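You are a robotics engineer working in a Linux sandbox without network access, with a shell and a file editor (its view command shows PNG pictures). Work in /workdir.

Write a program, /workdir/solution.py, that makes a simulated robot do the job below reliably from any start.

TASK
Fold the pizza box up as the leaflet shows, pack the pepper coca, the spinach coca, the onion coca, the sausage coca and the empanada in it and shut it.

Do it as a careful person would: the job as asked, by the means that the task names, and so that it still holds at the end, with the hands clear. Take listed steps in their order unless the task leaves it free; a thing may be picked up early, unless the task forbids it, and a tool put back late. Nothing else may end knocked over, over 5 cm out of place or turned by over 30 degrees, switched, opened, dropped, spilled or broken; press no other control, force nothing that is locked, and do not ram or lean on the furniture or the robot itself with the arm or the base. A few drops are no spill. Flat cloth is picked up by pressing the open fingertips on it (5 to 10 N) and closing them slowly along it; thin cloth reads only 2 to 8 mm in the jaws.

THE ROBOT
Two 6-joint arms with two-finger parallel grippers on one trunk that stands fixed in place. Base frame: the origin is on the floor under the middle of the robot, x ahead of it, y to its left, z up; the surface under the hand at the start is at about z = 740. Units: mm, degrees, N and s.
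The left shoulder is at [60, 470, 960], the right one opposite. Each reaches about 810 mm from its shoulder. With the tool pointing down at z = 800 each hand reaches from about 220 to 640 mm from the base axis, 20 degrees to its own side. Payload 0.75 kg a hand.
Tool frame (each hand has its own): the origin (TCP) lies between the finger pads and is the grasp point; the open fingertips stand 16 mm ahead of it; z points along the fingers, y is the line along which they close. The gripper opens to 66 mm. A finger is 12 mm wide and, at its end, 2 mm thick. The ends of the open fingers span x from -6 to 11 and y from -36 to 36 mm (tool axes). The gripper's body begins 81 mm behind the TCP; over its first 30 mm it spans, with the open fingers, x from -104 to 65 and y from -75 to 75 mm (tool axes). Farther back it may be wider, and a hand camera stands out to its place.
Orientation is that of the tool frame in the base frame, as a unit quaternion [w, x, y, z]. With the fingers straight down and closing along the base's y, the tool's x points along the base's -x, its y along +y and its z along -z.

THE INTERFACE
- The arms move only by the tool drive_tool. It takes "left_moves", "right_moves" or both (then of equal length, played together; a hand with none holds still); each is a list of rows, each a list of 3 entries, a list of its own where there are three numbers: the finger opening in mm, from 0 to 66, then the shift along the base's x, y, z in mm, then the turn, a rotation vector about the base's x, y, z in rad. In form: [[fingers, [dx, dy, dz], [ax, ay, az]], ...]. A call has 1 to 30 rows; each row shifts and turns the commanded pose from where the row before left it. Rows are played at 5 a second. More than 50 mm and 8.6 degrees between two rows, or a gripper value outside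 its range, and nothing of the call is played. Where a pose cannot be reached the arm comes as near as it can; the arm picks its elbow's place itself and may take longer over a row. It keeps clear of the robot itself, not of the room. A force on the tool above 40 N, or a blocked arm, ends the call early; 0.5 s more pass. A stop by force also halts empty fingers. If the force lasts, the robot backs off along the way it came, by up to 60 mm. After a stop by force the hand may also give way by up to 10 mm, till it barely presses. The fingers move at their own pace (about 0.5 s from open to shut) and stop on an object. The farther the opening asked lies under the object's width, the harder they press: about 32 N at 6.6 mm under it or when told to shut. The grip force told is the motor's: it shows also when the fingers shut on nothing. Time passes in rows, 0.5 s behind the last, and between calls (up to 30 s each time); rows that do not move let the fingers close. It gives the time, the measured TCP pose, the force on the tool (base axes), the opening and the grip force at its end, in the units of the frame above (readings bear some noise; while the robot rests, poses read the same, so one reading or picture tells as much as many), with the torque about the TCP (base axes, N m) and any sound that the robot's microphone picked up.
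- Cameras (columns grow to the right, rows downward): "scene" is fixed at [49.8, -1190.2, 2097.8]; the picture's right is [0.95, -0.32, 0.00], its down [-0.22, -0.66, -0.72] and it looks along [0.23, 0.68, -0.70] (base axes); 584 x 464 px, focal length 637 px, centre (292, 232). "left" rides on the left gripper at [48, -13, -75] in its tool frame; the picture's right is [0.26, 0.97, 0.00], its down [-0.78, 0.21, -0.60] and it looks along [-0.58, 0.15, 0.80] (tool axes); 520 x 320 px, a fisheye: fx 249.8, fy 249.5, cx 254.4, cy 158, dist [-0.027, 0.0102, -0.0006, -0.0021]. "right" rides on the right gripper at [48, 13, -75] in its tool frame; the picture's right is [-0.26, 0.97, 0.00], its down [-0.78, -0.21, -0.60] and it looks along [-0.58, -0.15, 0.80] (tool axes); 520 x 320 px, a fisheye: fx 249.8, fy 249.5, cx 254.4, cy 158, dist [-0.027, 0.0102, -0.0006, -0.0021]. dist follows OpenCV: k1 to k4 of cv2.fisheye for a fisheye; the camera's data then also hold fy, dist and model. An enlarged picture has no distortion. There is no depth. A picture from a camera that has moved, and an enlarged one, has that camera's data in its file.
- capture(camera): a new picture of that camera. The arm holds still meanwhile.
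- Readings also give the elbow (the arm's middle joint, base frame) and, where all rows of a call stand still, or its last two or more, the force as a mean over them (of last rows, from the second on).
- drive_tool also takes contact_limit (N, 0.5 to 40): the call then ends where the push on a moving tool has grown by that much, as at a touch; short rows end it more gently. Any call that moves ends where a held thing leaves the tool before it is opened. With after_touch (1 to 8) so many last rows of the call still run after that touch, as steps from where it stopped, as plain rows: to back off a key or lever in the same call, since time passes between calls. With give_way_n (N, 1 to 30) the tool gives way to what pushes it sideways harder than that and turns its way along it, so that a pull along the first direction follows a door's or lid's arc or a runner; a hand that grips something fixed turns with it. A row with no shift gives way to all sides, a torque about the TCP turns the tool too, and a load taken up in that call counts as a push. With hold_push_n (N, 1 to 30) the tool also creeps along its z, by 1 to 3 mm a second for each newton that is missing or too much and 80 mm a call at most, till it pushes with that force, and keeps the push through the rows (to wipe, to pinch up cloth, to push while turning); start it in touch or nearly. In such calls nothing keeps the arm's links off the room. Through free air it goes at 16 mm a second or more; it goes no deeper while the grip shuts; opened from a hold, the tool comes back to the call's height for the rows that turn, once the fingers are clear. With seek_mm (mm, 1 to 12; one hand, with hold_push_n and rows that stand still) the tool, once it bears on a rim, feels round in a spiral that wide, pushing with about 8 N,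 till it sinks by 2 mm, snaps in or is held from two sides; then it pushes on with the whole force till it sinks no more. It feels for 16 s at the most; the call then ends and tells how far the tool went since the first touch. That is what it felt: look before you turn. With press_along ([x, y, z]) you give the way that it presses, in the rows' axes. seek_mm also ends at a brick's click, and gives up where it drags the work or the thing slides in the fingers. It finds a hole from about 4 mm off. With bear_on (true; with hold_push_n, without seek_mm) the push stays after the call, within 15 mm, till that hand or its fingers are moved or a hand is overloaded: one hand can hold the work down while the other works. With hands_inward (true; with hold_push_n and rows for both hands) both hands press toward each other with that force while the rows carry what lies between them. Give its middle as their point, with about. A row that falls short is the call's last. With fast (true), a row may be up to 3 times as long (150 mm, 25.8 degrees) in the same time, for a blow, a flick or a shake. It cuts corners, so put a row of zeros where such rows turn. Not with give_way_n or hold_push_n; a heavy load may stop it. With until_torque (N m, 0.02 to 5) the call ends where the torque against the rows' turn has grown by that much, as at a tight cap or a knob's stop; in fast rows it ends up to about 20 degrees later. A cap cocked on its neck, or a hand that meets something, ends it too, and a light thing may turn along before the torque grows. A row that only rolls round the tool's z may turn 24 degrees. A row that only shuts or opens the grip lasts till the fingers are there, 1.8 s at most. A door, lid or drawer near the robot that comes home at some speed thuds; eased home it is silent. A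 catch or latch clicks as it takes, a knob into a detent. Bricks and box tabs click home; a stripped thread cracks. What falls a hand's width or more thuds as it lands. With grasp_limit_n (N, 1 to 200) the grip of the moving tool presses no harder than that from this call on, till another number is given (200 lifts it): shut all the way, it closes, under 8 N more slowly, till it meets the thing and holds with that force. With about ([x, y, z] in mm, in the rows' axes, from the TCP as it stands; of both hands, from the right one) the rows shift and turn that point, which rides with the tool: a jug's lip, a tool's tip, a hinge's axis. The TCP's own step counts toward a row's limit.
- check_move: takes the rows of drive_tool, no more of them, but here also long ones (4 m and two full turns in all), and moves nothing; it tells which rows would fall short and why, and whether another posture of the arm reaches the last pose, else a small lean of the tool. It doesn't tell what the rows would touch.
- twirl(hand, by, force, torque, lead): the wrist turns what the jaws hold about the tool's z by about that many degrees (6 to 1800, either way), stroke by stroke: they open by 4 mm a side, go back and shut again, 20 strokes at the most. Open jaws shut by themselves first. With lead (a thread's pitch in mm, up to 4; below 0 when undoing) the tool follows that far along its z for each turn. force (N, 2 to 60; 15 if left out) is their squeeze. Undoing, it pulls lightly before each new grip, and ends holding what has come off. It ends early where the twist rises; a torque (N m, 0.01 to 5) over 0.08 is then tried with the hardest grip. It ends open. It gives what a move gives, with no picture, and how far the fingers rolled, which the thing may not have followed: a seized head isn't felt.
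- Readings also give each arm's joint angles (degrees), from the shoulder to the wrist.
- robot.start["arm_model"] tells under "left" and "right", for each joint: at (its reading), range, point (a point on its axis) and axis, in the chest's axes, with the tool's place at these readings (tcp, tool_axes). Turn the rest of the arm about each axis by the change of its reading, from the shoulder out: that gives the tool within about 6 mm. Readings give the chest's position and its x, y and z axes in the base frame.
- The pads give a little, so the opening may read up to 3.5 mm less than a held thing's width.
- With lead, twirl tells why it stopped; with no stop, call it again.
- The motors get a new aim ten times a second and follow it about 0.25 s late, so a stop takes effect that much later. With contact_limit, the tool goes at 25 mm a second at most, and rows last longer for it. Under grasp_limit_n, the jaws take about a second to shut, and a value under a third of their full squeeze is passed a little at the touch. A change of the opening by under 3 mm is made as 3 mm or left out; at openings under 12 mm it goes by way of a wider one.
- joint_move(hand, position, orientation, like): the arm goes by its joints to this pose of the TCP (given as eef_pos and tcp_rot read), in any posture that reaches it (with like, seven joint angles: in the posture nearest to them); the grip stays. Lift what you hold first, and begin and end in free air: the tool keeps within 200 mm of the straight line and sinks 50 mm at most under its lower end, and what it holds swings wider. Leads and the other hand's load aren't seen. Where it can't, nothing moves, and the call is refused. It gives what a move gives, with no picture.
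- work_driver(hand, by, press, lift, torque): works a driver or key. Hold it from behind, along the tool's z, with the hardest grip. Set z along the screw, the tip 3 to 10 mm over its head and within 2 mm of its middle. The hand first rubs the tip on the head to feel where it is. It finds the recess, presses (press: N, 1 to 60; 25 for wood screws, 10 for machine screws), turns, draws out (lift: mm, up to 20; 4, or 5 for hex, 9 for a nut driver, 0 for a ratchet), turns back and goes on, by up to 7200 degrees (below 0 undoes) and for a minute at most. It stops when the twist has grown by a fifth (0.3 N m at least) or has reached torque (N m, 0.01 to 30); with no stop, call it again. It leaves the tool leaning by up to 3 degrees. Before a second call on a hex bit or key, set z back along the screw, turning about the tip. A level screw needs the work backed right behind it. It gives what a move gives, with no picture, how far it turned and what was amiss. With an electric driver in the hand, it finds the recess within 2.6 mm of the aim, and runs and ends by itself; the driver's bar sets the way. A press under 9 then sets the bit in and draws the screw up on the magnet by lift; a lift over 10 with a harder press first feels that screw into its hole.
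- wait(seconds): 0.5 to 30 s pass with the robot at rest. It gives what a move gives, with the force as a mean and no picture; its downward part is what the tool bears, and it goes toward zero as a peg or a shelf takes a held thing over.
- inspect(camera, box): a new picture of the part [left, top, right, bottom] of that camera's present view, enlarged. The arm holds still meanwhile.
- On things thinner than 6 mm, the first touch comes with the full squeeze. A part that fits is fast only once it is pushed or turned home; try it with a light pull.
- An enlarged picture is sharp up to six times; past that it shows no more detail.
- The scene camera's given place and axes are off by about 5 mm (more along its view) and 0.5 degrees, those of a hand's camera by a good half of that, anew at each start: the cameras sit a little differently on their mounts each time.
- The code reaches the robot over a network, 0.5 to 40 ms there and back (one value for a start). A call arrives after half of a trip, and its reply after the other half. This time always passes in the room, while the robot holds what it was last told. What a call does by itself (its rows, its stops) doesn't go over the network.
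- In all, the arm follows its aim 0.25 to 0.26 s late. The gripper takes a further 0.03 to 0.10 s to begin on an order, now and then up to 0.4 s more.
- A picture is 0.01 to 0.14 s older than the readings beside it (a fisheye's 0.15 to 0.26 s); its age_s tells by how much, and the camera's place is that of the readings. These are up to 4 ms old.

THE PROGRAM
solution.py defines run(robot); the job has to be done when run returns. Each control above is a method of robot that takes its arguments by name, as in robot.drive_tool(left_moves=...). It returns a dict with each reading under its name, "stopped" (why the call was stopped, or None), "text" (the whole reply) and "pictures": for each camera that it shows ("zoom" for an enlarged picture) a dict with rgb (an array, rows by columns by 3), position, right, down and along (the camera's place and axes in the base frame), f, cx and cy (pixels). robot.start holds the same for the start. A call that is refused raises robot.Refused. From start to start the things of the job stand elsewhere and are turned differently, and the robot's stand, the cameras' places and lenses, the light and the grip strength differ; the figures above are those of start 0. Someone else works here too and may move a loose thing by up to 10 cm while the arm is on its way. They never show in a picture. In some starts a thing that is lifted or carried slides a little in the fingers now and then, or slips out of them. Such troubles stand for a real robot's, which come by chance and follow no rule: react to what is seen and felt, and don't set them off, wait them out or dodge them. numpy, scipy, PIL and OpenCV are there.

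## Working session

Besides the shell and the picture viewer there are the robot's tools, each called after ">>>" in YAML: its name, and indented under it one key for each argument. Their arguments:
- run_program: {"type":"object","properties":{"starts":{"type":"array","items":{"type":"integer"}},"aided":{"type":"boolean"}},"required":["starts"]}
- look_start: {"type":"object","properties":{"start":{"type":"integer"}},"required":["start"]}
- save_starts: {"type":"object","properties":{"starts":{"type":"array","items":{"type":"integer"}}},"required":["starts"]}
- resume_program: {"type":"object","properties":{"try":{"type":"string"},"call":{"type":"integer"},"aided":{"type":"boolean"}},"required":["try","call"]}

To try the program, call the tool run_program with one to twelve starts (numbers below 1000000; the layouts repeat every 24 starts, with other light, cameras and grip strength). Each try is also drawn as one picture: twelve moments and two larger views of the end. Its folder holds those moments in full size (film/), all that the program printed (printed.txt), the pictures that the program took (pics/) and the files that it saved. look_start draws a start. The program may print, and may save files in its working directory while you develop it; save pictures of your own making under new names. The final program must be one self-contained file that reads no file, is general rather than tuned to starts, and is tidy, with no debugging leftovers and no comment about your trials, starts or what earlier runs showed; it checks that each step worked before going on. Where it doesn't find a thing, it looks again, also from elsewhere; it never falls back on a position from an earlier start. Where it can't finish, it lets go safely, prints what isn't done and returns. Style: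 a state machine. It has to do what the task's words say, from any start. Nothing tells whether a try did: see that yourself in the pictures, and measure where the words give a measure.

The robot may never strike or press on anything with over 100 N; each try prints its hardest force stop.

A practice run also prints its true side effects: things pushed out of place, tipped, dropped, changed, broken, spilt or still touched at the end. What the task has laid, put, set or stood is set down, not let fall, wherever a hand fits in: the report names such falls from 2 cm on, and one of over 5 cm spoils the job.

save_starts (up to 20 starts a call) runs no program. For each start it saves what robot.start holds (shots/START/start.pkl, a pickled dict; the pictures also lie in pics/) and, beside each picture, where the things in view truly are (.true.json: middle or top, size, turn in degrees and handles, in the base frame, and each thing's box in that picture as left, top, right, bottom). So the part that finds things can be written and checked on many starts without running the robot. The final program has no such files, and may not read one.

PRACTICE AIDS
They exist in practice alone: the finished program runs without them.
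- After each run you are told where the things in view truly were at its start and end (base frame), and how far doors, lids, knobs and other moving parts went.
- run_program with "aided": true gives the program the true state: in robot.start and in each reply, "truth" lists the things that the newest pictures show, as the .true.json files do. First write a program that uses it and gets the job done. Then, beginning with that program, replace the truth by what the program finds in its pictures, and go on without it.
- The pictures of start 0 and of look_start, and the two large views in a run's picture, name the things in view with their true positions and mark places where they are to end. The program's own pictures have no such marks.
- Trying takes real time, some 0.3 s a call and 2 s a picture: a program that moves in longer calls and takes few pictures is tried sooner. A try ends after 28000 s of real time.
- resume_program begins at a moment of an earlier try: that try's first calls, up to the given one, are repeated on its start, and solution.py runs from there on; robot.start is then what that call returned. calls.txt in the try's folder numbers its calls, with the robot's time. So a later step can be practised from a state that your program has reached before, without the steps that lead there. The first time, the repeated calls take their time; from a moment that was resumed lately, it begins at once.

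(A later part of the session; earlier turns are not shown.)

>>> run_program:
  starts: [1,19,3,4,0,5,14,21,8,12,16,18]
  aided: true

```text
start 1: the program ran to its end; ended at 375 s after 205 calls; force stops 2, the hardest at 40 N; side effects: coca piece1 broken; picture: runs/084_start1/film.png
truly, at the start (base frame, mm): pizza box middle [440.0, 31.0, 741.0], turned 163.0 degrees; pepper coca middle [278.0, 343.0, 760.0], turned -92.0 degrees; pizza box inside top [440.0, 29.0, 743.0], turned 163.0 degrees; spinach coca middle [363.0, 348.0, 760.0], turned -93.0 degrees; onion coca middle [448.0, 353.0, 760.0], turned -83.0 degrees; sausage coca middle [459.0, -380.0, 760.0], turned 130.0 degrees; empanada middle [394.0, -434.0, 760.0], turned 133.0 degrees; pizza box inner wall middle [492.0, 198.0, 741.0], turned to -0.0 degrees (shut 90.0, open 0.0); pizza box right front ear middle [354.0, 181.0, 741.0], turned to -0.0 degrees (shut 90.0, open 0.0); pizza box wall top middle [484.0, 171.0, 741.0], turned to -0.0 degrees (shut 90.0, open 0.0); pizza box front wall middle [475.0, 143.0, 741.0], turned to -0.0 degrees (shut 90.0, open 0.0); serving board middle [363.0, 348.0, 745.0], turned -87.0 degrees; pizza box back wall middle [405.0, -81.0, 741.0], turned to -0.0 degrees (shut 90.0, open 0.0); pizza box lid middle [372.0, -188.0, 741.0], turned to 0.0 degrees (shut 90.0, open 0.0); pizza box right back ear middle [284.0, -43.0, 741.0], turned to 0.0 degrees (shut 90.0, open 0.0); pizza box right lid wing middle [259.0, -156.0, 741.0], turned to 0.0 degrees (shut 90.0, open 0.0)
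truly, at the end (base frame, mm): pizza box middle [440.0, 31.0, 741.0], turned 163.0 degrees; pepper coca middle [444.0, 55.0, 753.0], turned -110.0 degrees; pizza box inside top [440.0, 29.0, 743.0], turned 163.0 degrees; spinach coca middle [499.0, 43.0, 748.0], turned 163.0 degrees; onion coca middle [393.0, 78.0, 753.0], turned -17.0 degrees; sausage coca middle [397.0, 1.0, 753.0], turned 73.0 degrees; empanada middle [459.0, -14.0, 753.0], turned -107.0 degrees; pizza box left side middle [561.0, -7.0, 741.0], turned to 0.0 degrees (shut 90.0, open 0.0); pizza box back wall middle [405.0, -81.0, 741.0], turned to 0.0 degrees (shut 90.0, open 0.0); pizza box left back ear middle [526.0, -118.0, 741.0], turned to 0.0 degrees (shut 90.0, open 0.0); pizza box front wall middle [475.0, 143.0, 741.0], turned to 0.0 degrees (shut 90.0, open 0.0); pizza box right side middle [319.0, 69.0, 741.0], turned to 0.0 degrees (shut 90.0, open 0.0); pizza box left front ear middle [596.0, 105.0, 741.0], turned to 0.0 degrees (shut 90.0, open 0.0); pizza box wall top middle [484.0, 171.0, 741.0], turned to -0.0 degrees (shut 90.0, open 0.0); pizza box right back ear middle [284.0, -43.0, 741.0], turned to 0.0 degrees (shut 90.0, open 0.0); pizza box inner wall middle [492.0, 198.0, 741.0], turned to -0.0 degrees (shut 90.0, open 0.0)
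truly, parts that move: pizza box inner wall turns from 90 (shut) to 0 (open) degrees: -0 at the start, -0 to -0 on the way, -0 at the end; pizza box right front ear turns from 90 (shut) to 0 (open) degrees: -0 at the start, -0 to -0 on the way, 0 at the end; pizza box wall top turns from 90 (shut) to 0 (open) degrees: -0 at the start, -0 to -0 on the way, -0 at the end; pizza box front wall turns from 90 (shut) to 0 (open) degrees: -0 at the start, -0 to -0 on the way, 0 at the end; pizza box back wall turns from 90 (shut) to 0 (open) degrees: -0 at the start, -0 to -0 on the way, 0 at the end; pizza box lid turns from 90 (shut) to 0 (open) degrees: 0 at the start, 0 to 0 on the way, -0 at the end; pizza box right back ear turns from 90 (shut) to 0 (open) degrees: 0 at the start, 0 to 0 on the way, 0 at the end; pizza box right lid wing turns from 90 (shut) to 0 (open) degrees: 0 at the start, 0 to 0 on the way, 0 at the end

start 19: the program ran to its end; ended at 333 s after 171 calls; force stops 0; side effects: coca piece0 broken; coca piece0 was dropped, not set down; pepper coca was let fall 20 cm into its place; picture: runs/084_start19/film.png
truly, at the start (base frame, mm): pizza box middle [446.0, -45.0, 741.0], turned 168.0 degrees; pepper coca middle [555.0, 434.0, 760.0], turned -125.0 degrees; pizza box inside top [446.0, -47.0, 743.0], turned 168.0 degrees; spinach coca middle [628.0, 392.0, 760.0], turned -126.0 degrees; onion coca middle [702.0, 349.0, 760.0], turned -116.0 degrees; sausage coca middle [531.0, -569.0, 760.0], turned -54.0 degrees; empanada middle [600.0, -520.0, 760.0], turned -52.0 degrees; pizza box right back ear middle [298.0, -134.0, 741.0], turned to 0.0 degrees (shut 90.0, open 0.0); pizza box back wall middle [423.0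, -160.0, 741.0], turned to -0.0 degrees (shut 90.0, open 0.0); pizza box right lid wing middle [285.0, -249.0, 741.0], turned to 0.0 degrees (shut 90.0, open 0.0); pizza box right side middle [322.0, -19.0, 741.0], turned to 0.0 degrees (shut 90.0, open 0.0); pizza box lid middle [400.0, -270.0, 741.0], turned to 0.0 degrees (shut 90.0, open 0.0); pizza box left back ear middle [547.0, -185.0, 741.0], turned to 0.0 degrees (shut 90.0, open 0.0); pizza box lid flap middle [378.0, -375.0, 741.0], turned to 0.0 degrees (shut 90.0, open 0.0); pizza box right front ear middle [346.0, 96.0, 741.0], turned to -0.0 degrees (shut 90.0, open 0.0); pizza box left lid wing middle [514.0, -297.0, 741.0], turned to 0.0 degrees (shut 90.0, open 0.0)
truly, at the end (base frame, mm): pizza box middle [439.0, -6.0, 741.0], turned 170.0 degrees; pepper coca middle [417.0, 31.0, 753.0], turned -101.0 degrees; pizza box inside top [439.0, -7.0, 743.0], turned 170.0 degrees; spinach coca middle [631.0, 390.0, 760.0], turned -126.0 degrees; onion coca middle [704.0, 348.0, 760.0], turned -116.0 degrees; sausage coca middle [531.0, -569.0, 760.0], turned -54.0 degrees; empanada middle [600.0, -520.0, 760.0], turned -52.0 degrees; pizza box right front ear middle [333.0, 131.0, 742.0], turned to 0.1 degrees (shut 90.0, open 0.0); pizza box inner wall middle [468.0, 166.0, 742.0], turned to 0.1 degrees (shut 90.0, open 0.0); pizza box wall top middle [463.0, 138.0, 742.0], turned to -0.1 degrees (shut 90.0, open 0.0); pizza box front wall middle [458.0, 110.0, 742.0], turned to 0.1 degrees (shut 90.0, open 0.0); pizza box right side middle [314.0, 15.0, 742.0], turned to 0.1 degrees (shut 90.0, open 0.0); pizza box lid flap middle [383.0, -338.0, 742.0], turned to 0.3 degrees (shut 90.0, open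 0.0); pizza box left front ear middle [584.0, 89.0, 742.0], turned to 0.1 degrees (shut 90.0, open 0.0); pizza box right lid wing middle [285.0, -216.0, 742.0], turned to 0.2 degrees (shut 90.0, open 0.0); pizza box lid middle [401.0, -232.0, 742.0], turned to -0.0 degrees (shut 90.0, open 0.0)
truly, parts that move: pizza box right back ear turns from 90 (shut) to 0 (open) degrees: 0 at the start, 0 to 0.1 on the way, 0.1 at the end; pizza box back wall turns from 90 (shut) to 0 (open) degrees: -0 at the start, -0 to 0.3 on the way, 0 at the end; pizza box right lid wing turns from 90 (shut) to 0 (open) degrees: 0 at the start, 0 to 0.2 on the way, 0.2 at the end; pizza box right side turns from 90 (shut) to 0 (open) degrees: 0 at the start, 0 to 0.1 on the way, 0.1 at the end; pizza box lid turns from 90 (shut) to 0 (open) degrees: 0 at the start, -0.4 to 0 on the way, -0 at the end; pizza box left back ear turns from 90 (shut) to 0 (open) degrees: 0 at the start, 0 to 0.1 on the way, 0.1 at the end; pizza box lid flap turns from 90 (shut) to 0 (open) degrees: 0 at the start, 0 to 0.3 on the way, 0.3 at the end; pizza box right front ear turns from 90 (shut) to 0 (open) degrees: -0 at the start, -0 to 0.1 on the way, 0.1 at the end

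start 3: the program ran to its end; ended at 288 s after 167 calls; force stops 5, the hardest at 40 N; side effects: none; picture: runs/084_start3/film.png
truly, at the start (base frame, mm): pizza box middle [367.0, -36.0, 741.0], turned 176.0 degrees; pepper coca middle [501.0, 427.0, 760.0], turned 127.0 degrees; pizza box inside top [367.0, -38.0, 743.0], turned 176.0 degrees; spinach coca middle [438.0, 370.0, 760.0], turned 126.0 degrees; onion coca middle [375.0, 312.0, 760.0], turned 136.0 degrees; sausage coca middle [334.0, -503.0, 760.0], turned -132.0 degrees; empanada middle [397.0, -560.0, 760.0], turned -129.0 degrees; pizza box inner wall middle [381.0, 138.0, 741.0], turned to -0.0 degrees (shut 90.0, open 0.0); pizza box wall top middle [379.0, 109.0, 741.0], turned to -0.0 degrees (shut 90.0, open 0.0); pizza box front wall middle [376.0, 80.0, 741.0], turned to -0.0 degrees (shut 90.0, open 0.0); pizza box left front ear middle [503.0, 71.0, 741.0], turned to -0.0 degrees (shut 90.0, open 0.0); pizza box right front ear middle [250.0, 90.0, 741.0], turned to -0.0 degrees (shut 90.0, open 0.0); pizza box left side middle [494.0, -46.0, 741.0], turned to 0.0 degrees (shut 90.0, open 0.0); pizza box back wall middle [358.0, -153.0, 741.0], turned to -0.0 degrees (shut 90.0, open 0.0); pizza box lid middle [350.0, -265.0, 741.0], turned to 0.0 degrees (shut 90.0, open 0.0); pizza box right side middle [240.0, -27.0, 741.0], turned to 0.0 degrees (shut 90.0, open 0.0)
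truly, at the end (base frame, mm): pizza box middle [371.0, 32.0, 742.0], turned 162.0 degrees; pepper coca middle [501.0, 427.0, 760.0], turned 127.0 degrees; pizza box inside top [370.0, 31.0, 743.0], turned 162.0 degrees; spinach coca middle [438.0, 370.0, 760.0], turned 126.0 degrees; onion coca middle [375.0, 312.0, 760.0], turned 136.0 degrees; sausage coca middle [334.0, -503.0, 760.0], turned -132.0 degrees; empanada middle [397.0, -560.0, 760.0], turned -129.0 degrees; pizza box right front ear middle [287.0, 184.0, 742.0], turned to 0.5 degrees (shut 90.0, open 0.0); pizza box right side middle [250.0, 72.0, 742.0], turned to 0.2 degrees (shut 90.0, open 0.0); pizza box front wall middle [408.0, 143.0, 742.0], turned to -0.0 degrees (shut 90.0, open 0.0); pizza box wall top middle [417.0, 171.0, 741.0], turned to 0.0 degrees (shut 90.0, open 0.0); pizza box inner wall middle [426.0, 198.0, 742.0], turned to 0.1 degrees (shut 90.0, open 0.0); pizza box right back ear middle [213.0, -38.0, 742.0], turned to 0.0 degrees (shut 90.0, open 0.0); pizza box lid middle [298.0, -185.0, 741.0], turned to 0.0 degrees (shut 90.0, open 0.0); pizza box back wall middle [334.0, -79.0, 742.0], turned to -0.0 degrees (shut 90.0, open 0.0); pizza box left front ear middle [528.0, 104.0, 742.0], turned to 0.1 degrees (shut 90.0, open 0.0)
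truly, parts that move: pizza box inner wall turns from 90 (shut) to 0 (open) degrees: -0 at the start, -0 to 0.1 on the way, 0.1 at the end; pizza box wall top turns from 90 (shut) to 0 (open) degrees: -0 at the start, -0.1 to -0 on the way, 0 at the end; pizza box front wall turns from 90 (shut) to 0 (open) degrees: -0 at the start, -0 to 0.1 on the way, -0 at the end; pizza box left front ear turns from 90 (shut) to 0 (open) degrees: -0 at the start, -0 to 0.2 on the way, 0.1 at the end; pizza box right front ear turns from 90 (shut) to 0 (open) degrees: -0 at the start, -0 to 0.5 on the way, 0.5 at the end; pizza box left side turns from 90 (shut) to 0 (open) degrees: 0 at the start, 0 to 0.4 on the way, 0.4 at the end; pizza box back wall turns from 90 (shut) to 0 (open) degrees: -0 at the start, -0.7 to -0 on the way, -0 at the end; pizza box lid turns from 90 (shut) to 0 (open) degrees: 0 at the start, -0.7 to 0.6 on the way, 0 at the end

start 4: the program ran to its end; ended at 1051 s after 439 calls; force stops 0; side effects: coca piece1 broken; coca piece1 was dropped, not set down; spinach coca was let fall 17 cm into its place; picture: runs/084_start4/film.png
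truly, at the start (base frame, mm): pizza box middle [410.0, -22.0, 741.0], turned 173.0 degrees; pepper coca middle [433.0, 502.0, 760.0], turned 149.0 degrees; pizza box inside top [410.0, -24.0, 743.0], turned 173.0 degrees; spinach coca middle [395.0, 426.0, 760.0], turned 148.0 degrees; onion coca middle [358.0, 350.0, 760.0], turned 158.0 degrees; sausage coca middle [610.0, -430.0, 760.0], turned -87.0 degrees; empanada middle [695.0, -427.0, 760.0], turned -84.0 degrees; pizza box right back ear middle [270.0, -123.0, 741.0], turned to 0.0 degrees (shut 90.0, open 0.0); pizza box right side middle [284.0, -7.0, 741.0], turned to 0.0 degrees (shut 90.0, open 0.0); pizza box inner wall middle [431.0, 151.0, 741.0], turned to -0.0 degrees (shut 90.0, open 0.0); pizza box right front ear middle [298.0, 109.0, 741.0], turned to -0.0 degrees (shut 90.0, open 0.0); pizza box wall top middle [427.0, 123.0, 741.0], turned to -0.0 degrees (shut 90.0, open 0.0); pizza box back wall middle [397.0, -139.0, 741.0], turned to -0.0 degrees (shut 90.0, open 0.0); pizza box front wall middle [424.0, 94.0, 741.0], turned to -0.0 degrees (shut 90.0, open 0.0); pizza box right lid wing middle [267.0, -240.0, 741.0], turned to 0.0 degrees (shut 90.0, open 0.0); pizza box lid middle [383.0, -250.0, 741.0], turned to 0.0 degrees (shut 90.0, open 0.0)
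truly, at the end (base frame, mm): pizza box middle [351.0, 59.0, 741.0], turned -180.0 degrees; pepper coca middle [351.0, 90.0, 753.0], turned -89.0 degrees; pizza box inside top [351.0, 57.0, 743.0], turned -180.0 degrees; spinach coca middle [391.0, 442.0, 760.0], turned 164.0 degrees; onion coca middle [358.0, 348.0, 760.0], turned 157.0 degrees; sausage coca middle [610.0, -430.0, 760.0], turned -87.0 degrees; empanada middle [695.0, -427.0, 760.0], turned -84.0 degrees; pizza box right lid wing middle [260.0, -159.0, 809.0], turned to 103.6 degrees (shut 90.0, open 0.0); pizza box inner wall middle [349.0, 233.0, 742.0], turned to 0.1 degrees (shut 90.0, open 0.0); pizza box right front ear middle [223.0, 175.0, 742.0], turned to 0.1 degrees (shut 90.0, open 0.0); pizza box wall top middle [349.0, 205.0, 742.0], turned to -0.1 degrees (shut 90.0, open 0.0); pizza box front wall middle [350.0, 176.0, 742.0], turned to 0.0 degrees (shut 90.0, open 0.0); pizza box right back ear middle [225.0, -59.0, 742.0], turned to 0.1 degrees (shut 90.0, open 0.0); pizza box lid middle [352.0, -162.0, 790.0], turned to -1.1 degrees (shut 90.0, open 0.0); pizza box back wall middle [352.0, -57.0, 751.0], turned to 21.3 degrees (shut 90.0, open 0.0); pizza box right side middle [223.0, 57.0, 742.0], turned to 0.2 degrees (shut 90.0, open 0.0)
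truly, parts that move: pizza box right back ear turns from 90 (shut) to 0 (open) degrees: 0 at the start, 0 to 0.1 on the way, 0.1 at the end; pizza box right side turns from 90 (shut) to 0 (open) degrees: 0 at the start, 0 to 0.3 on the way, 0.2 at the end; pizza box inner wall turns from 90 (shut) to 0 (open) degrees: -0 at the start, -0 to 0.4 on the way, 0.1 at the end; pizza box right front ear turns from 90 (shut) to 0 (open) degrees: -0 at the start, -0 to 0.1 on the way, 0.1 at the end; pizza box wall top turns from 90 (shut) to 0 (open) degrees: -0 at the start, -0.3 to -0 on the way, -0.1 at the end; pizza box back wall turns from 90 (shut) to 0 (open) degrees: -0 at the start, -0.7 to 56.4 on the way, 21.3 at the end; pizza box front wall turns from 90 (shut) to 0 (open) degrees: -0 at the start, -0.1 to -0 on the way, 0 at the end; pizza box right lid wing turns from 90 (shut) to 0 (open) degrees: 0 at the start, 0 to 172 on the way, 103.6 at the end

start 0: the program ran to its end; ended at 1971 s after 736 calls; force stops 1, the hardest at 40 N; side effects: none; picture: runs/084_start0/film.png
truly, at the start (base frame, mm): pizza box middle [442.0, 134.0, 741.0], turned 179.0 degrees; pepper coca middle [365.0, 463.0, 760.0], turned -62.0 degrees; pizza box inside top [442.0, 132.0, 743.0], turned 179.0 degrees; spinach coca middle [437.0, 509.0, 760.0], turned -64.0 degrees; onion coca middle [509.0, 555.0, 760.0], turned -54.0 degrees; sausage coca middle [431.0, -427.0, 760.0], turned 23.0 degrees; empanada middle [398.0, -348.0, 760.0], turned 26.0 degrees; pizza box right lid wing middle [319.0, -96.0, 741.0], turned to 0.0 degrees (shut 90.0, open 0.0); pizza box right front ear middle [318.0, 255.0, 741.0], turned to -0.0 degrees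 (shut 90.0, open 0.0); pizza box right back ear middle [312.0, 21.0, 741.0], turned to 0.0 degrees (shut 90.0, open 0.0); pizza box wall top middle [445.0, 280.0, 741.0], turned to -0.0 degrees (shut 90.0, open 0.0); pizza box inner wall middle [446.0, 308.0, 741.0], turned to -0.0 degrees (shut 90.0, open 0.0); pizza box front wall middle [445.0, 251.0, 741.0], turned to -0.0 degrees (shut 90.0, open 0.0); pizza box lid middle [436.0, -95.0, 741.0], turned to 0.0 degrees (shut 90.0, open 0.0); pizza box back wall middle [439.0, 17.0, 741.0], turned to -0.0 degrees (shut 90.0, open 0.0); pizza box right side middle [314.0, 137.0, 741.0], turned to 0.0 degrees (shut 90.0, open 0.0)
truly, at the end (base frame, mm): pizza box middle [342.0, 58.0, 741.0], turned -164.0 degrees; pizza box inside top [342.0, 57.0, 743.0], turned -164.0 degrees; pizza box wall top middle [318.0, 144.0, 793.0], turned to 81.4 degrees (shut 90.0, open 0.0); pizza box inner wall middle [319.0, 140.0, 768.0], turned to 97.7 degrees (shut 90.0, open 0.0); pizza box front wall middle [317.0, 147.0, 767.0], turned to 89.5 degrees (shut 90.0, open 0.0); pizza box lid flap middle [320.0, 136.0, 765.0], turned to 85.4 degrees (shut 90.0, open 0.0); pizza box right back ear middle [295.0, -46.0, 767.0], turned to 90.3 degrees (shut 90.0, open 0.0); pizza box lid middle [343.0, 52.0, 789.0], turned to 94.4 degrees (shut 90.0, open 0.0); pizza box right lid wing middle [253.0, 29.0, 770.0], turned to 102.0 degrees (shut 90.0, open 0.0); pizza box right side middle [244.0, 31.0, 767.0], turned to 90.0 degrees (shut 90.0, open 0.0); pizza box back wall middle [367.0, -31.0, 767.0], turned to 87.8 degrees (shut 90.0, open 0.0); pizza box left side middle [439.0, 86.0, 767.0], turned to 90.4 degrees (shut 90.0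, open 0.0); serving board middle [415.0, -388.0, 745.0], turned 22.0 degrees
truly, parts that move: pizza box right lid wing turns from 90 (shut) to 0 (open) degrees: 0 at the start, 0 to 172 on the way, 102 at the end; pizza box right front ear turns from 90 (shut) to 0 (open) degrees: -0 at the start, -27.8 to 155 on the way, 89.6 at the end; pizza box right back ear turns from 90 (shut) to 0 (open) degrees: 0 at the start, -27.9 to 162.6 on the way, 90.3 at the end; pizza box wall top turns from 90 (shut) to 0 (open) degrees: -0 at the start, -0.1 to 98.2 on the way, 81.4 at the end; pizza box inner wall turns from 90 (shut) to 0 (open) degrees: -0 at the start, -0.1 to 109.9 on the way, 97.7 at the end; pizza box front wall turns from 90 (shut) to 0 (open) degrees: -0 at the start, -0.1 to 90.5 on the way, 89.5 at the end; pizza box lid turns from 90 (shut) to 0 (open) degrees: 0 at the start, -10.9 to 94.4 on the way, 94.4 at the end; pizza box back wall turns from 90 (shut) to 0 (open) degrees: -0 at the start, -3.6 to 90.7 on the way, 87.8 at the end

start 5: the program ran to its end; ended at 1236 s after 477 calls; force stops 2, the hardest at 40 N; side effects: none; picture: runs/084_start5/film.png
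truly, at the start (base frame, mm): pizza box middle [399.0, 76.0, 741.0], turned 179.0 degrees; pepper coca middle [518.0, 530.0, 760.0], turned 172.0 degrees; pizza box inside top [399.0, 74.0, 743.0], turned 179.0 degrees; spinach coca middle [513.0, 445.0, 760.0], turned 171.0 degrees; onion coca middle [508.0, 360.0, 760.0], turned -179.0 degrees; sausage coca middle [500.0, -466.0, 760.0], turned -51.0 degrees; empanada middle [566.0, -413.0, 760.0], turned -48.0 degrees; pizza box wall top middle [403.0, 222.0, 741.0], turned to -0.0 degrees (shut 90.0, open 0.0); pizza box inner wall middle [404.0, 250.0, 741.0], turned to -0.0 degrees (shut 90.0, open 0.0); pizza box front wall middle [402.0, 193.0, 741.0], turned to -0.0 degrees (shut 90.0, open 0.0); pizza box right front ear middle [275.0, 197.0, 741.0], turned to -0.0 degrees (shut 90.0, open 0.0); pizza box right side middle [272.0, 79.0, 741.0], turned to 0.0 degrees (shut 90.0, open 0.0); pizza box left front ear middle [529.0, 190.0, 741.0], turned to -0.0 degrees (shut 90.0, open 0.0); pizza box right back ear middle [269.0, -38.0, 741.0], turned to 0.0 degrees (shut 90.0, open 0.0); pizza box left side middle [526.0, 73.0, 741.0], turned to 0.0 degrees (shut 90.0, open 0.0); pizza box right lid wing middle [276.0, -154.0, 741.0], turned to 0.0 degrees (shut 90.0, open 0.0)
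truly, at the end (base frame, mm): pizza box middle [344.0, 15.0, 741.0], turned 179.0 degrees; pepper coca middle [518.0, 530.0, 760.0], turned 172.0 degrees; pizza box inside top [344.0, 14.0, 743.0], turned 179.0 degrees; spinach coca middle [513.0, 445.0, 760.0], turned 171.0 degrees; onion coca middle [508.0, 360.0, 760.0], turned -179.0 degrees; sausage coca middle [500.0, -466.0, 760.0], turned -51.0 degrees; empanada middle [566.0, -413.0, 760.0], turned -48.0 degrees; pizza box left back ear middle [414.0, -72.0, 766.0], turned to 96.4 degrees (shut 90.0, open 0.0); pizza box left side middle [444.0, 13.0, 767.0], turned to 91.9 degrees (shut 90.0, open 0.0); pizza box back wall middle [341.0, -102.0, 741.0], turned to -0.0 degrees (shut 90.0, open 0.0); pizza box inner wall middle [346.0, 115.0, 797.0], turned to 69.9 degrees (shut 90.0, open 0.0); pizza box left front ear middle [417.0, 102.0, 766.0], turned to 88.6 degrees (shut 90.0, open 0.0); pizza box wall top middle [347.0, 138.0, 785.0], turned to 38.5 degrees (shut 90.0, open 0.0); pizza box right back ear middle [269.0, -67.0, 766.0], turned to 97.3 degrees (shut 90.0, open 0.0); pizza box right front ear middle [274.0, 106.0, 766.0], turned to 88.5 degrees (shut 90.0, open 0.0); pizza box left lid wing middle [455.0, -220.0, 742.0], turned to 0.6 degrees (shut 90.0, open 0.0)
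truly, parts that move: pizza box wall top turns from 90 (shut) to 0 (open) degrees: -0 at the start, -0.2 to 73.3 on the way, 38.5 at the end; pizza box inner wall turns from 90 (shut) to 0 (open) degrees: -0 at the start, -0.1 to 119.8 on the way, 69.9 at the end; pizza box front wall turns from 90 (shut) to 0 (open) degrees: -0 at the start, -1.9 to 90.5 on the way, 51.9 at the end; pizza box right front ear turns from 90 (shut) to 0 (open) degrees: -0 at the start, -73 to 152.8 on the way, 88.5 at the end; pizza box right side turns from 90 (shut) to 0 (open) degrees: 0 at the start, 0 to 159.1 on the way, 91.7 at the end; pizza box left front ear turns from 90 (shut) to 0 (open) degrees: -0 at the start, -71.4 to 154 on the way, 88.6 at the end; pizza box right back ear turns from 90 (shut) to 0 (open) degrees: 0 at the start, -72.9 to 162.8 on the way, 97.3 at the end; pizza box left side turns from 90 (shut) to 0 (open) degrees: 0 at the start, 0 to 160.1 on the way, 91.9 at the end

start 14: the program ran to its end; ended at 2021 s after 881 calls; force stops 2, the hardest at 40 N; side effects: coca piece2 broken; coca piece2 was dropped, not set down; onion coca was let fall 19 cm into its place; picture: runs/084_start14/film.png
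truly, at the start (base frame, mm): pizza box middle [464.0, -64.0, 741.0], turned 12.0 degrees; pepper coca middle [549.0, 326.0, 760.0], turned -46.0 degrees; pizza box inside top [464.0, -62.0, 743.0], turned 12.0 degrees; spinach coca middle [605.0, 390.0, 760.0], turned -47.0 degrees; onion coca middle [660.0, 454.0, 760.0], turned -37.0 degrees; sausage coca middle [555.0, -469.0, 760.0], turned -70.0 degrees; empanada middle [635.0, -441.0, 760.0], turned -67.0 degrees; pizza box left front ear middle [365.0, -205.0, 741.0], turned to -0.0 degrees (shut 90.0, open 0.0); pizza box left side middle [340.0, -90.0, 741.0], turned to 0.0 degrees (shut 90.0, open 0.0); pizza box front wall middle [489.0, -178.0, 741.0], turned to -0.0 degrees (shut 90.0, open 0.0); pizza box wall top middle [495.0, -206.0, 741.0], turned to -0.0 degrees (shut 90.0, open 0.0); pizza box inner wall middle [501.0, -234.0, 741.0], turned to -0.0 degrees (shut 90.0, open 0.0); pizza box left lid wing middle [300.0, 139.0, 741.0], turned to 0.0 degrees (shut 90.0, open 0.0); pizza box left back ear middle [315.0, 24.0, 741.0], turned to 0.0 degrees (shut 90.0, open 0.0); pizza box lid middle [415.0, 161.0, 741.0], turned to 0.0 degrees (shut 90.0, open 0.0); pizza box right front ear middle [613.0, -151.0, 741.0], turned to -0.0 degrees (shut 90.0, open 0.0)
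truly, at the end (base frame, mm): pizza box middle [368.0, -7.0, 741.0], turned -16.0 degrees; pepper coca middle [360.0, -32.0, 753.0], turned 75.0 degrees; pizza box inside top [369.0, -6.0, 743.0], turned -16.0 degrees; spinach coca middle [410.0, 21.0, 753.0], turned -106.0 degrees; onion coca middle [634.0, 487.0, 760.0], turned -48.0 degrees; sausage coca middle [555.0, -469.0, 760.0], turned -70.0 degrees; empanada middle [635.0, -441.0, 760.0], turned -67.0 degrees; pizza box left side middle [271.0, 20.0, 767.0], turned to 90.2 degrees (shut 90.0, open 0.0); pizza box left back ear middle [321.0, 94.0, 767.0], turned to 96.8 degrees (shut 90.0, open 0.0); pizza box wall top middle [344.0, -93.0, 792.0], turned to 91.4 degrees (shut 90.0, open 0.0); pizza box left lid wing middle [337.0, 232.0, 800.0], turned to 93.2 degrees (shut 90.0, open 0.0); pizza box front wall middle [343.0, -96.0, 767.0], turned to 89.4 degrees (shut 90.0, open 0.0); pizza box inner wall middle [345.0, -89.0, 767.0], turned to 87.8 degrees (shut 90.0, open 0.0); pizza box back wall middle [400.0, 104.0, 749.0], turned to 17.5 degrees (shut 90.0, open 0.0); pizza box lid middle [430.0, 208.0, 780.0], turned to -1.9 degrees (shut 90.0, open 0.0); pizza box right back ear middle [462.0, 54.0, 767.0], turned to 96.2 degrees (shut 90.0, open 0.0)
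truly, parts that move: pizza box left front ear turns from 90 (shut) to 0 (open) degrees: -0 at the start, -68.3 to 155.6 on the way, 89.6 at the end; pizza box left side turns from 90 (shut) to 0 (open) degrees: 0 at the start, 0 to 159.1 on the way, 90.2 at the end; pizza box front wall turns from 90 (shut) to 0 (open) degrees: -0 at the start, -0.1 to 90.4 on the way, 89.4 at the end; pizza box wall top turns from 90 (shut) to 0 (open) degrees: -0 at the start, -0.2 to 97.8 on the way, 91.4 at the end; pizza box inner wall turns from 90 (shut) to 0 (open) degrees: -0 at the start, -0 to 109.2 on the way, 87.8 at the end; pizza box left lid wing turns from 90 (shut) to 0 (open) degrees: 0 at the start, 0 to 171.1 on the way, 93.2 at the end; pizza box left back ear turns from 90 (shut) to 0 (open) degrees: 0 at the start, -68.7 to 163.6 on the way, 96.8 at the end; pizza box lid turns from 90 (shut) to 0 (open) degrees: 0 at the start, -1.9 to 7.2 on the way, -1.9 at the end

start 21: the program ran to its end; ended at 2236 s after 926 calls; force stops 3, the hardest at 40 N; side effects: coca piece3 was dropped, not set down; coca piece4 was dropped, not set down; sausage coca was let fall 5 cm into its place; empanada was let fall 6 cm into its place; picture: runs/084_start21/film.png
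truly, at the start (base frame, mm): pizza box middle [376.0, 18.0, 741.0], turned 171.0 degrees; pepper coca middle [400.0, 286.0, 760.0], turned -65.0 degrees; pizza box inside top [376.0, 17.0, 743.0], turned 171.0 degrees; spinach coca middle [473.0, 328.0, 760.0], turned -66.0 degrees; onion coca middle [547.0, 371.0, 760.0], turned -56.0 degrees; sausage coca middle [445.0, -457.0, 760.0], turned 99.0 degrees; empanada middle [361.0, -470.0, 760.0], turned 102.0 degrees; pizza box back wall middle [359.0, -98.0, 741.0], turned to -0.0 degrees (shut 90.0, open 0.0); pizza box lid middle [342.0, -208.0, 741.0], turned to 0.0 degrees (shut 90.0, open 0.0); pizza box right back ear middle [233.0, -78.0, 741.0], turned to 0.0 degrees (shut 90.0, open 0.0); pizza box right lid wing middle [226.0, -194.0, 741.0], turned to 0.0 degrees (shut 90.0, open 0.0); pizza box right front ear middle [268.0, 153.0, 741.0], turned to -0.0 degrees (shut 90.0, open 0.0); pizza box left back ear middle [485.0, -116.0, 741.0], turned to 0.0 degrees (shut 90.0, open 0.0); pizza box left lid wing middle [458.0, -229.0, 741.0], turned to 0.0 degrees (shut 90.0, open 0.0); pizza box front wall middle [394.0, 134.0, 741.0], turned to -0.0 degrees (shut 90.0, open 0.0); pizza box wall top middle [398.0, 163.0, 741.0], turned to -0.0 degrees (shut 90.0, open 0.0)
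truly, at the end (base frame, mm): pizza box middle [417.0, 60.0, 741.0], turned -180.0 degrees; pepper coca middle [415.0, 89.0, 753.0], turned 91.0 degrees; pizza box inside top [417.0, 58.0, 743.0], turned -180.0 degrees; spinach coca middle [362.0, 88.0, 753.0], turned 0.0 degrees; onion coca middle [473.0, 92.0, 753.0], turned 0.0 degrees; sausage coca middle [450.0, 33.0, 763.0], turned 91.0 degrees; empanada middle [394.0, 31.0, 762.0], turned -89.0 degrees; pizza box right lid wing middle [324.0, -160.0, 805.0], turned to 97.7 degrees (shut 90.0, open 0.0); pizza box right back ear middle [345.0, -25.0, 767.0], turned to 97.3 degrees (shut 90.0, open 0.0); pizza box right side middle [316.0, 59.0, 767.0], turned to 90.6 degrees (shut 90.0, open 0.0); pizza box lid middle [419.0, -162.0, 785.0], turned to -1.6 degrees (shut 90.0, open 0.0); pizza box back wall middle [418.0, -56.0, 750.0], turned to 19.6 degrees (shut 90.0, open 0.0); pizza box lid flap middle [419.0, -244.0, 833.0], turned to 72.3 degrees (shut 90.0, open 0.0); pizza box wall top middle [416.0, 148.0, 793.0], turned to 86.0 degrees (shut 90.0, open 0.0); pizza box left back ear middle [491.0, -25.0, 767.0], turned to 95.7 degrees (shut 90.0, open 0.0); pizza box left lid wing middle [512.0, -159.0, 805.0], turned to 102.2 degrees (shut 90.0, open 0.0)
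truly, parts that move: pizza box back wall turns from 90 (shut) to 0 (open) degrees: -0 at the start, -2.4 to 20 on the way, 19.6 at the end; pizza box lid turns from 90 (shut) to 0 (open) degrees: 0 at the start, -1.6 to 3.8 on the way, -1.6 at the end; pizza box right back ear turns from 90 (shut) to 0 (open) degrees: 0 at the start, -68.5 to 163.3 on the way, 97.3 at the end; pizza box right lid wing turns from 90 (shut) to 0 (open) degrees: 0 at the start, 0 to 172 on the way, 97.7 at the end; pizza box right front ear turns from 90 (shut) to 0 (open) degrees: -0 at the start, -68.1 to 154.6 on the way, 89.6 at the end; pizza box left back ear turns from 90 (shut) to 0 (open) degrees: 0 at the start, -73.7 to 160.8 on the way, 95.7 at the end; pizza box left lid wing turns from 90 (shut) to 0 (open) degrees: 0 at the start, 0 to 172 on the way, 102.2 at the end; pizza box front wall turns from 90 (shut) to 0 (open) degrees: -0 at the start, -0.8 to 90.3 on the way, 89.4 at the end

start 8: the program ran to its end; ended at 1310 s after 522 calls; force stops 3, the hardest at 40 N; side effects: none; picture: runs/084_start8/film.png
truly, at the start (base frame, mm): pizza box middle [334.0, -25.0, 741.0], turned 140.0 degrees; pepper coca middle [450.0, 453.0, 760.0], turned 177.0 degrees; pizza box inside top [333.0, -26.0, 743.0], turned 140.0 degrees; spinach coca middle [453.0, 368.0, 760.0], turned 176.0 degrees; onion coca middle [456.0, 283.0, 760.0], turned -174.0 degrees; sausage coca middle [292.0, -506.0, 760.0], turned -113.0 degrees; empanada middle [371.0, -539.0, 760.0], turned -110.0 degrees; pizza box right front ear middle [312.0, 147.0, 741.0], turned to -0.0 degrees (shut 90.0, open 0.0); pizza box left back ear middle [357.0, -196.0, 741.0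], turned to 0.0 degrees (shut 90.0, open 0.0); pizza box back wall middle [259.0, -114.0, 741.0], turned to -0.0 degrees (shut 90.0, open 0.0); pizza box inner wall middle [446.0, 109.0, 741.0], turned to -0.0 degrees (shut 90.0, open 0.0); pizza box wall top middle [428.0, 88.0, 741.0], turned to -0.0 degrees (shut 90.0, open 0.0); pizza box left side middle [432.0, -106.0, 741.0], turned to 0.0 degrees (shut 90.0, open 0.0); pizza box front wall middle [409.0, 65.0, 741.0], turned to -0.0 degrees (shut 90.0, open 0.0); pizza box left lid wing middle [275.0, -278.0, 741.0], turned to 0.0 degrees (shut 90.0, open 0.0); pizza box lid middle [187.0, -200.0, 741.0], turned to -0.0 degrees (shut 90.0, open 0.0)
truly, at the end (base frame, mm): pizza box middle [403.0, -96.0, 742.0], turned -167.0 degrees; pepper coca middle [450.0, 453.0, 760.0], turned 177.0 degrees; pizza box inside top [404.0, -98.0, 743.0], turned -167.0 degrees; spinach coca middle [453.0, 368.0, 760.0], turned 176.0 degrees; onion coca middle [456.0, 283.0, 760.0], turned -174.0 degrees; sausage coca middle [292.0, -506.0, 760.0], turned -113.0 degrees; empanada middle [371.0, -540.0, 760.0], turned -110.0 degrees; pizza box inner wall middle [380.0, 4.0, 802.0], turned to 68.5 degrees (shut 90.0, open 0.0); pizza box wall top middle [376.0, 25.0, 785.0], turned to 27.5 degrees (shut 90.0, open 0.0); pizza box front wall middle [379.0, 9.0, 762.0], turned to 51.7 degrees (shut 90.0, open 0.0); pizza box left front ear middle [453.0, 6.0, 766.0], turned to 88.4 degrees (shut 90.0, open 0.0); pizza box right front ear middle [314.0, -25.0, 766.0], turned to 88.5 degrees (shut 90.0, open 0.0); pizza box right back ear middle [353.0, -204.0, 766.0], turned to 78.7 degrees (shut 90.0, open 0.0); pizza box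 right side middle [305.0, -119.0, 767.0], turned to 91.6 degrees (shut 90.0, open 0.0); pizza box left side middle [501.0, -74.0, 767.0], turned to 91.4 degrees (shut 90.0, open 0.0); pizza box back wall middle [429.0, -211.0, 742.0], turned to -0.0 degrees (shut 90.0, open 0.0)
truly, parts that move: pizza box right front ear turns from 90 (shut) to 0 (open) degrees: -0 at the start, -76.8 to 156.4 on the way, 88.5 at the end; pizza box left back ear turns from 90 (shut) to 0 (open) degrees: 0 at the start, -74.5 to 160.2 on the way, 95.5 at the end; pizza box back wall turns from 90 (shut) to 0 (open) degrees: -0 at the start, -1.5 to 1.3 on the way, -0 at the end; pizza box inner wall turns from 90 (shut) to 0 (open) degrees: -0 at the start, -0.1 to 121.4 on the way, 68.5 at the end; pizza box wall top turns from 90 (shut) to 0 (open) degrees: -0 at the start, -0.3 to 66.8 on the way, 27.5 at the end; pizza box left side turns from 90 (shut) to 0 (open) degrees: 0 at the start, 0 to 161 on the way, 91.4 at the end; pizza box front wall turns from 90 (shut) to 0 (open) degrees: -0 at the start, -1.9 to 90.6 on the way, 51.7 at the end; pizza box left lid wing turns from 90 (shut) to 0 (open) degrees: 0 at the start, 0 to 1.2 on the way, 1 at the end

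start 12: the program ran to its end; ended at 946 s after 372 calls; force stops 1, the hardest at 42 N; side effects: none; picture: runs/084_start12/film.png
truly, at the start (base frame, mm): pizza box middle [473.0, 5.0, 742.0], turned -166.0 degrees; pepper coca middle [532.0, 271.0, 760.0], turned 85.0 degrees; pizza box inside top [473.0, 3.0, 743.0], turned -166.0 degrees; spinach coca middle [447.0, 270.0, 760.0], turned 84.0 degrees; onion coca middle [362.0, 270.0, 760.0], turned 94.0 degrees; sausage coca middle [672.0, -395.0, 760.0], turned 176.0 degrees; empanada middle [666.0, -480.0, 760.0], turned 179.0 degrees; pizza box right back ear middle [379.0, -140.0, 741.0], turned to 0.0 degrees (shut 90.0, open 0.0); pizza box right lid wing middle [418.0, -250.0, 741.0], turned to 0.0 degrees (shut 90.0, open 0.0); pizza box back wall middle [502.0, -109.0, 741.0], turned to 0.0 degrees (shut 90.0, open 0.0); pizza box right side middle [350.0, -27.0, 741.0], turned to 0.0 degrees (shut 90.0, open 0.0); pizza box lid middle [530.0, -217.0, 741.0], turned to 0.0 degrees (shut 90.0, open 0.0); pizza box right front ear middle [321.0, 87.0, 742.0], turned to -0.0 degrees (shut 90.0, open 0.0); pizza box lid flap middle [557.0, -321.0, 741.0], turned to 0.0 degrees (shut 90.0, open 0.0); pizza box left back ear middle [625.0, -77.0, 741.0], turned to 0.0 degrees (shut 90.0, open 0.0); pizza box inner wall middle [429.0, 174.0, 741.0], turned to 0.0 degrees (shut 90.0, open 0.0)
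truly, at the end (base frame, mm): pizza box middle [433.0, -13.0, 741.0], turned 158.0 degrees; pepper coca middle [532.0, 278.0, 760.0], turned 86.0 degrees; pizza box inside top [432.0, -15.0, 743.0], turned 158.0 degrees; spinach coca middle [447.0, 276.0, 760.0], turned 85.0 degrees; onion coca middle [362.0, 274.0, 760.0], turned 95.0 degrees; pizza box left back ear middle [468.0, -122.0, 768.0], turned to 91.0 degrees (shut 90.0, open 0.0); pizza box left side middle [528.0, -52.0, 767.0], turned to 87.7 degrees (shut 90.0, open 0.0); pizza box inner wall middle [471.0, 82.0, 801.0], turned to 70.5 degrees (shut 90.0, open 0.0); pizza box back wall middle [388.0, -122.0, 742.0], turned to 0.1 degrees (shut 90.0, open 0.0); pizza box wall top middle [479.0, 101.0, 785.0], turned to 27.9 degrees (shut 90.0, open 0.0); pizza box left front ear middle [535.0, 43.0, 768.0], turned to 85.5 degrees (shut 90.0, open 0.0); pizza box front wall middle [473.0, 86.0, 762.0], turned to 51.8 degrees (shut 90.0, open 0.0); pizza box right back ear middle [334.0, -64.0, 766.0], turned to 96.7 degrees (shut 90.0, open 0.0); pizza box right front ear middle [400.0, 96.0, 766.0], turned to 88.5 degrees (shut 90.0, open 0.0); pizza box left lid wing middle [453.0, -273.0, 742.0], turned to 1.2 degrees (shut 90.0, open 0.0); pizza box lid middle [346.0, -226.0, 742.0], turned to -0.1 degrees (shut 90.0, open 0.0)
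truly, parts that move: pizza box right back ear turns from 90 (shut) to 0 (open) degrees: 0 at the start, -70.4 to 162.4 on the way, 96.7 at the end; pizza box right lid wing turns from 90 (shut) to 0 (open) degrees: 0 at the start, 0 to 0.4 on the way, 0.3 at the end; pizza box back wall turns from 90 (shut) to 0 (open) degrees: 0 at the start, -1.7 to 6.7 on the way, 0.1 at the end; pizza box right side turns from 90 (shut) to 0 (open) degrees: 0 at the start, 0 to 158.3 on the way, 91.7 at the end; pizza box lid turns from 90 (shut) to 0 (open) degrees: 0 at the start, -0.1 to 0.6 on the way, -0.1 at the end; pizza box right front ear turns from 90 (shut) to 0 (open) degrees: -0 at the start, -70.5 to 155.5 on the way, 88.5 at the end; pizza box lid flap turns from 90 (shut) to 0 (open) degrees: 0 at the start, 0 to 0.2 on the way, 0.2 at the end; pizza box left back ear turns from 90 (shut) to 0 (open) degrees: 0 at the start, -27.9 to 161.5 on the way, 91 at the end

start 16: the program ran to its end; ended at 921 s after 357 calls; force stops 3, the hardest at 51 N; side effects: none; picture: runs/084_start16/film.png
truly, at the start (base frame, mm): pizza box middle [369.0, 55.0, 741.0], turned -162.0 degrees; pepper coca middle [348.0, 520.0, 760.0], turned -163.0 degrees; pizza box inside top [369.0, 53.0, 743.0], turned -162.0 degrees; spinach coca middle [381.0, 441.0, 760.0], turned -164.0 degrees; onion coca middle [413.0, 363.0, 760.0], turned -154.0 degrees; sausage coca middle [372.0, -440.0, 760.0], turned -160.0 degrees; empanada middle [400.0, -520.0, 760.0], turned -157.0 degrees; pizza box right back ear middle [283.0, -95.0, 741.0], turned to 0.0 degrees (shut 90.0, open 0.0); pizza box right side middle [247.0, 16.0, 741.0], turned to 0.0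 degrees (shut 90.0, open 0.0); pizza box back wall middle [404.0, -57.0, 741.0], turned to -0.0 degrees (shut 90.0, open 0.0); pizza box right lid wing middle [328.0, -202.0, 741.0], turned to 0.0 degrees (shut 90.0, open 0.0); serving board middle [381.0, 441.0, 745.0], turned -158.0 degrees; pizza box inner wall middle [316.0, 221.0, 741.0], turned to -0.0 degrees (shut 90.0, open 0.0); pizza box left front ear middle [454.0, 205.0, 741.0], turned to -0.0 degrees (shut 90.0, open 0.0); pizza box wall top middle [324.0, 194.0, 741.0], turned to -0.0 degrees (shut 90.0, open 0.0); pizza box right front ear middle [212.0, 128.0, 741.0], turned to -0.0 degrees (shut 90.0, open 0.0)
truly, at the end (base frame, mm): pizza box middle [335.0, -22.0, 741.0], turned 180.0 degrees; pepper coca middle [348.0, 520.0, 760.0], turned -163.0 degrees; pizza box inside top [335.0, -24.0, 743.0], turned 180.0 degrees; spinach coca middle [381.0, 441.0, 760.0], turned -164.0 degrees; onion coca middle [413.0, 363.0, 760.0], turned -154.0 degrees; sausage coca middle [374.0, -446.0, 760.0], turned -162.0 degrees; empanada middle [400.0, -526.0, 760.0], turned -159.0 degrees; pizza box inner wall middle [335.0, 78.0, 798.0], turned to 67.7 degrees (shut 90.0, open 0.0); pizza box right side middle [233.0, -22.0, 767.0], turned to 87.7 degrees (shut 90.0, open 0.0); pizza box right front ear middle [262.0, 68.0, 768.0], turned to 85.5 degrees (shut 90.0, open 0.0); pizza box right back ear middle [261.0, -107.0, 768.0], turned to 96.6 degrees (shut 90.0, open 0.0); pizza box wall top middle [335.0, 101.0, 785.0], turned to 38.2 degrees (shut 90.0, open 0.0); pizza box front wall middle [335.0, 86.0, 762.0], turned to 51.7 degrees (shut 90.0, open 0.0); pizza box left front ear middle [408.0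, 68.0, 768.0], turned to 85.9 degrees (shut 90.0, open 0.0); pizza box left side middle [438.0, -22.0, 767.0], turned to 88.2 degrees (shut 90.0, open 0.0); pizza box left back ear middle [409.0, -107.0, 768.0], turned to 96.1 degrees (shut 90.0, open 0.0)
truly, parts that move: pizza box right back ear turns from 90 (shut) to 0 (open) degrees: 0 at the start, -27.9 to 163.4 on the way, 96.6 at the end; pizza box right side turns from 90 (shut) to 0 (open) degrees: 0 at the start, 0 to 146.6 on the way, 87.7 at the end; pizza box back wall turns from 90 (shut) to 0 (open) degrees: -0 at the start, -1 to 0.9 on the way, 0 at the end; pizza box right lid wing turns from 90 (shut) to 0 (open) degrees: 0 at the start, 0 to 1.2 on the way, 1.1 at the end; pizza box inner wall turns from 90 (shut) to 0 (open) degrees: -0 at the start, -0.2 to 115.2 on the way, 67.7 at the end; pizza box left front ear turns from 90 (shut) to 0 (open) degrees: -0 at the start, -27.8 to 153.4 on the way, 85.9 at the end; pizza box wall top turns from 90 (shut) to 0 (open) degrees: -0 at the start, -0.2 to 71.2 on the way, 38.2 at the end; pizza box right front ear turns from 90 (shut) to 0 (open) degrees: -0 at the start, -27.9 to 155.4 on the way, 85.5 at the end

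start 18: the program ran to its end; ended at 889 s after 322 calls; force stops 1, the hardest at 41 N; side effects: none; picture: runs/084_start18/film.png
truly, at the start (base frame, mm): pizza box middle [440.0, 131.0, 741.0], turned 161.0 degrees; pepper coca middle [416.0, 599.0, 760.0], turned 163.0 degrees; pizza box inside top [439.0, 129.0, 743.0], turned 161.0 degrees; spinach coca middle [398.0, 516.0, 760.0], turned 162.0 degrees; onion coca middle [380.0, 433.0, 760.0], turned 172.0 degrees; sausage coca middle [382.0, -407.0, 760.0], turned -47.0 degrees; empanada middle [444.0, -349.0, 760.0], turned -44.0 degrees; pizza box right back ear middle [281.0, 62.0, 741.0], turned to 0.0 degrees (shut 90.0, open 0.0); pizza box right lid wing middle [253.0, -51.0, 741.0], turned to 0.0 degrees (shut 90.0, open 0.0); pizza box back wall middle [401.0, 20.0, 741.0], turned to -0.0 degrees (shut 90.0, open 0.0); pizza box lid middle [365.0, -86.0, 741.0], turned to 0.0 degrees (shut 90.0, open 0.0); pizza box right front ear middle [358.0, 283.0, 741.0], turned to -0.0 degrees (shut 90.0, open 0.0); pizza box right side middle [319.0, 172.0, 741.0], turned to 0.0 degrees (shut 90.0, open 0.0); pizza box inner wall middle [496.0, 296.0, 741.0], turned to -0.0 degrees (shut 90.0, open 0.0); pizza box wall top middle [487.0, 269.0, 741.0], turned to -0.0 degrees (shut 90.0, open 0.0); serving board middle [398.0, 516.0, 745.0], turned 168.0 degrees
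truly, at the end (base frame, mm): pizza box middle [354.0, 55.0, 741.0], turned 161.0 degrees; pepper coca middle [416.0, 599.0, 760.0], turned 163.0 degrees; pizza box inside top [354.0, 53.0, 743.0], turned 161.0 degrees; spinach coca middle [398.0, 516.0, 760.0], turned 162.0 degrees; onion coca middle [380.0, 433.0, 760.0], turned 172.0 degrees; sausage coca middle [382.0, -407.0, 760.0], turned -47.0 degrees; empanada middle [444.0, -349.0, 760.0], turned -44.0 degrees; pizza box left back ear middle [394.0, -54.0, 766.0], turned to 85.0 degrees (shut 90.0, open 0.0); pizza box left side middle [450.0, 23.0, 767.0], turned to 91.6 degrees (shut 90.0, open 0.0); pizza box back wall middle [317.0, -56.0, 742.0], turned to 0.1 degrees (shut 90.0, open 0.0); pizza box right back ear middle [259.0, -2.0, 766.0], turned to 96.9 degrees (shut 90.0, open 0.0); pizza box left front ear middle [451.0, 116.0, 766.0], turned to 88.2 degrees (shut 90.0, open 0.0); pizza box left lid wing middle [390.0, -203.0, 742.0], turned to 1.2 degrees (shut 90.0, open 0.0); pizza box lid middle [281.0, -162.0, 742.0], turned to -0.1 degrees (shut 90.0, open 0.0); pizza box inner wall middle [392.0, 165.0, 800.0], turned to 70.3 degrees (shut 90.0, open 0.0); pizza box right side middle [259.0, 87.0, 767.0], turned to 91.7 degrees (shut 90.0, open 0.0)
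truly, parts that move: pizza box right back ear turns from 90 (shut) to 0 (open) degrees: 0 at the start, -60 to 163 on the way, 96.9 at the end; pizza box right lid wing turns from 90 (shut) to 0 (open) degrees: 0 at the start, 0 to 0.3 on the way, 0.3 at the end; pizza box back wall turns from 90 (shut) to 0 (open) degrees: -0 at the start, -3.5 to 8.7 on the way, 0.1 at the end; pizza box lid turns from 90 (shut) to 0 (open) degrees: 0 at the start, -0.1 to 3.1 on the way, -0.1 at the end; pizza box right front ear turns from 90 (shut) to 0 (open) degrees: -0 at the start, -59.7 to 154.8 on the way, 88.5 at the end; pizza box right side turns from 90 (shut) to 0 (open) degrees: 0 at the start, 0 to 156.4 on the way, 91.7 at the end; pizza box inner wall turns from 90 (shut) to 0 (open) degrees: -0 at the start, -0 to 120.3 on the way, 70.3 at the end; pizza box wall top turns from 90 (shut) to 0 (open) degrees: -0 at the start, -0.2 to 70 on the way, 23.9 at the end
```

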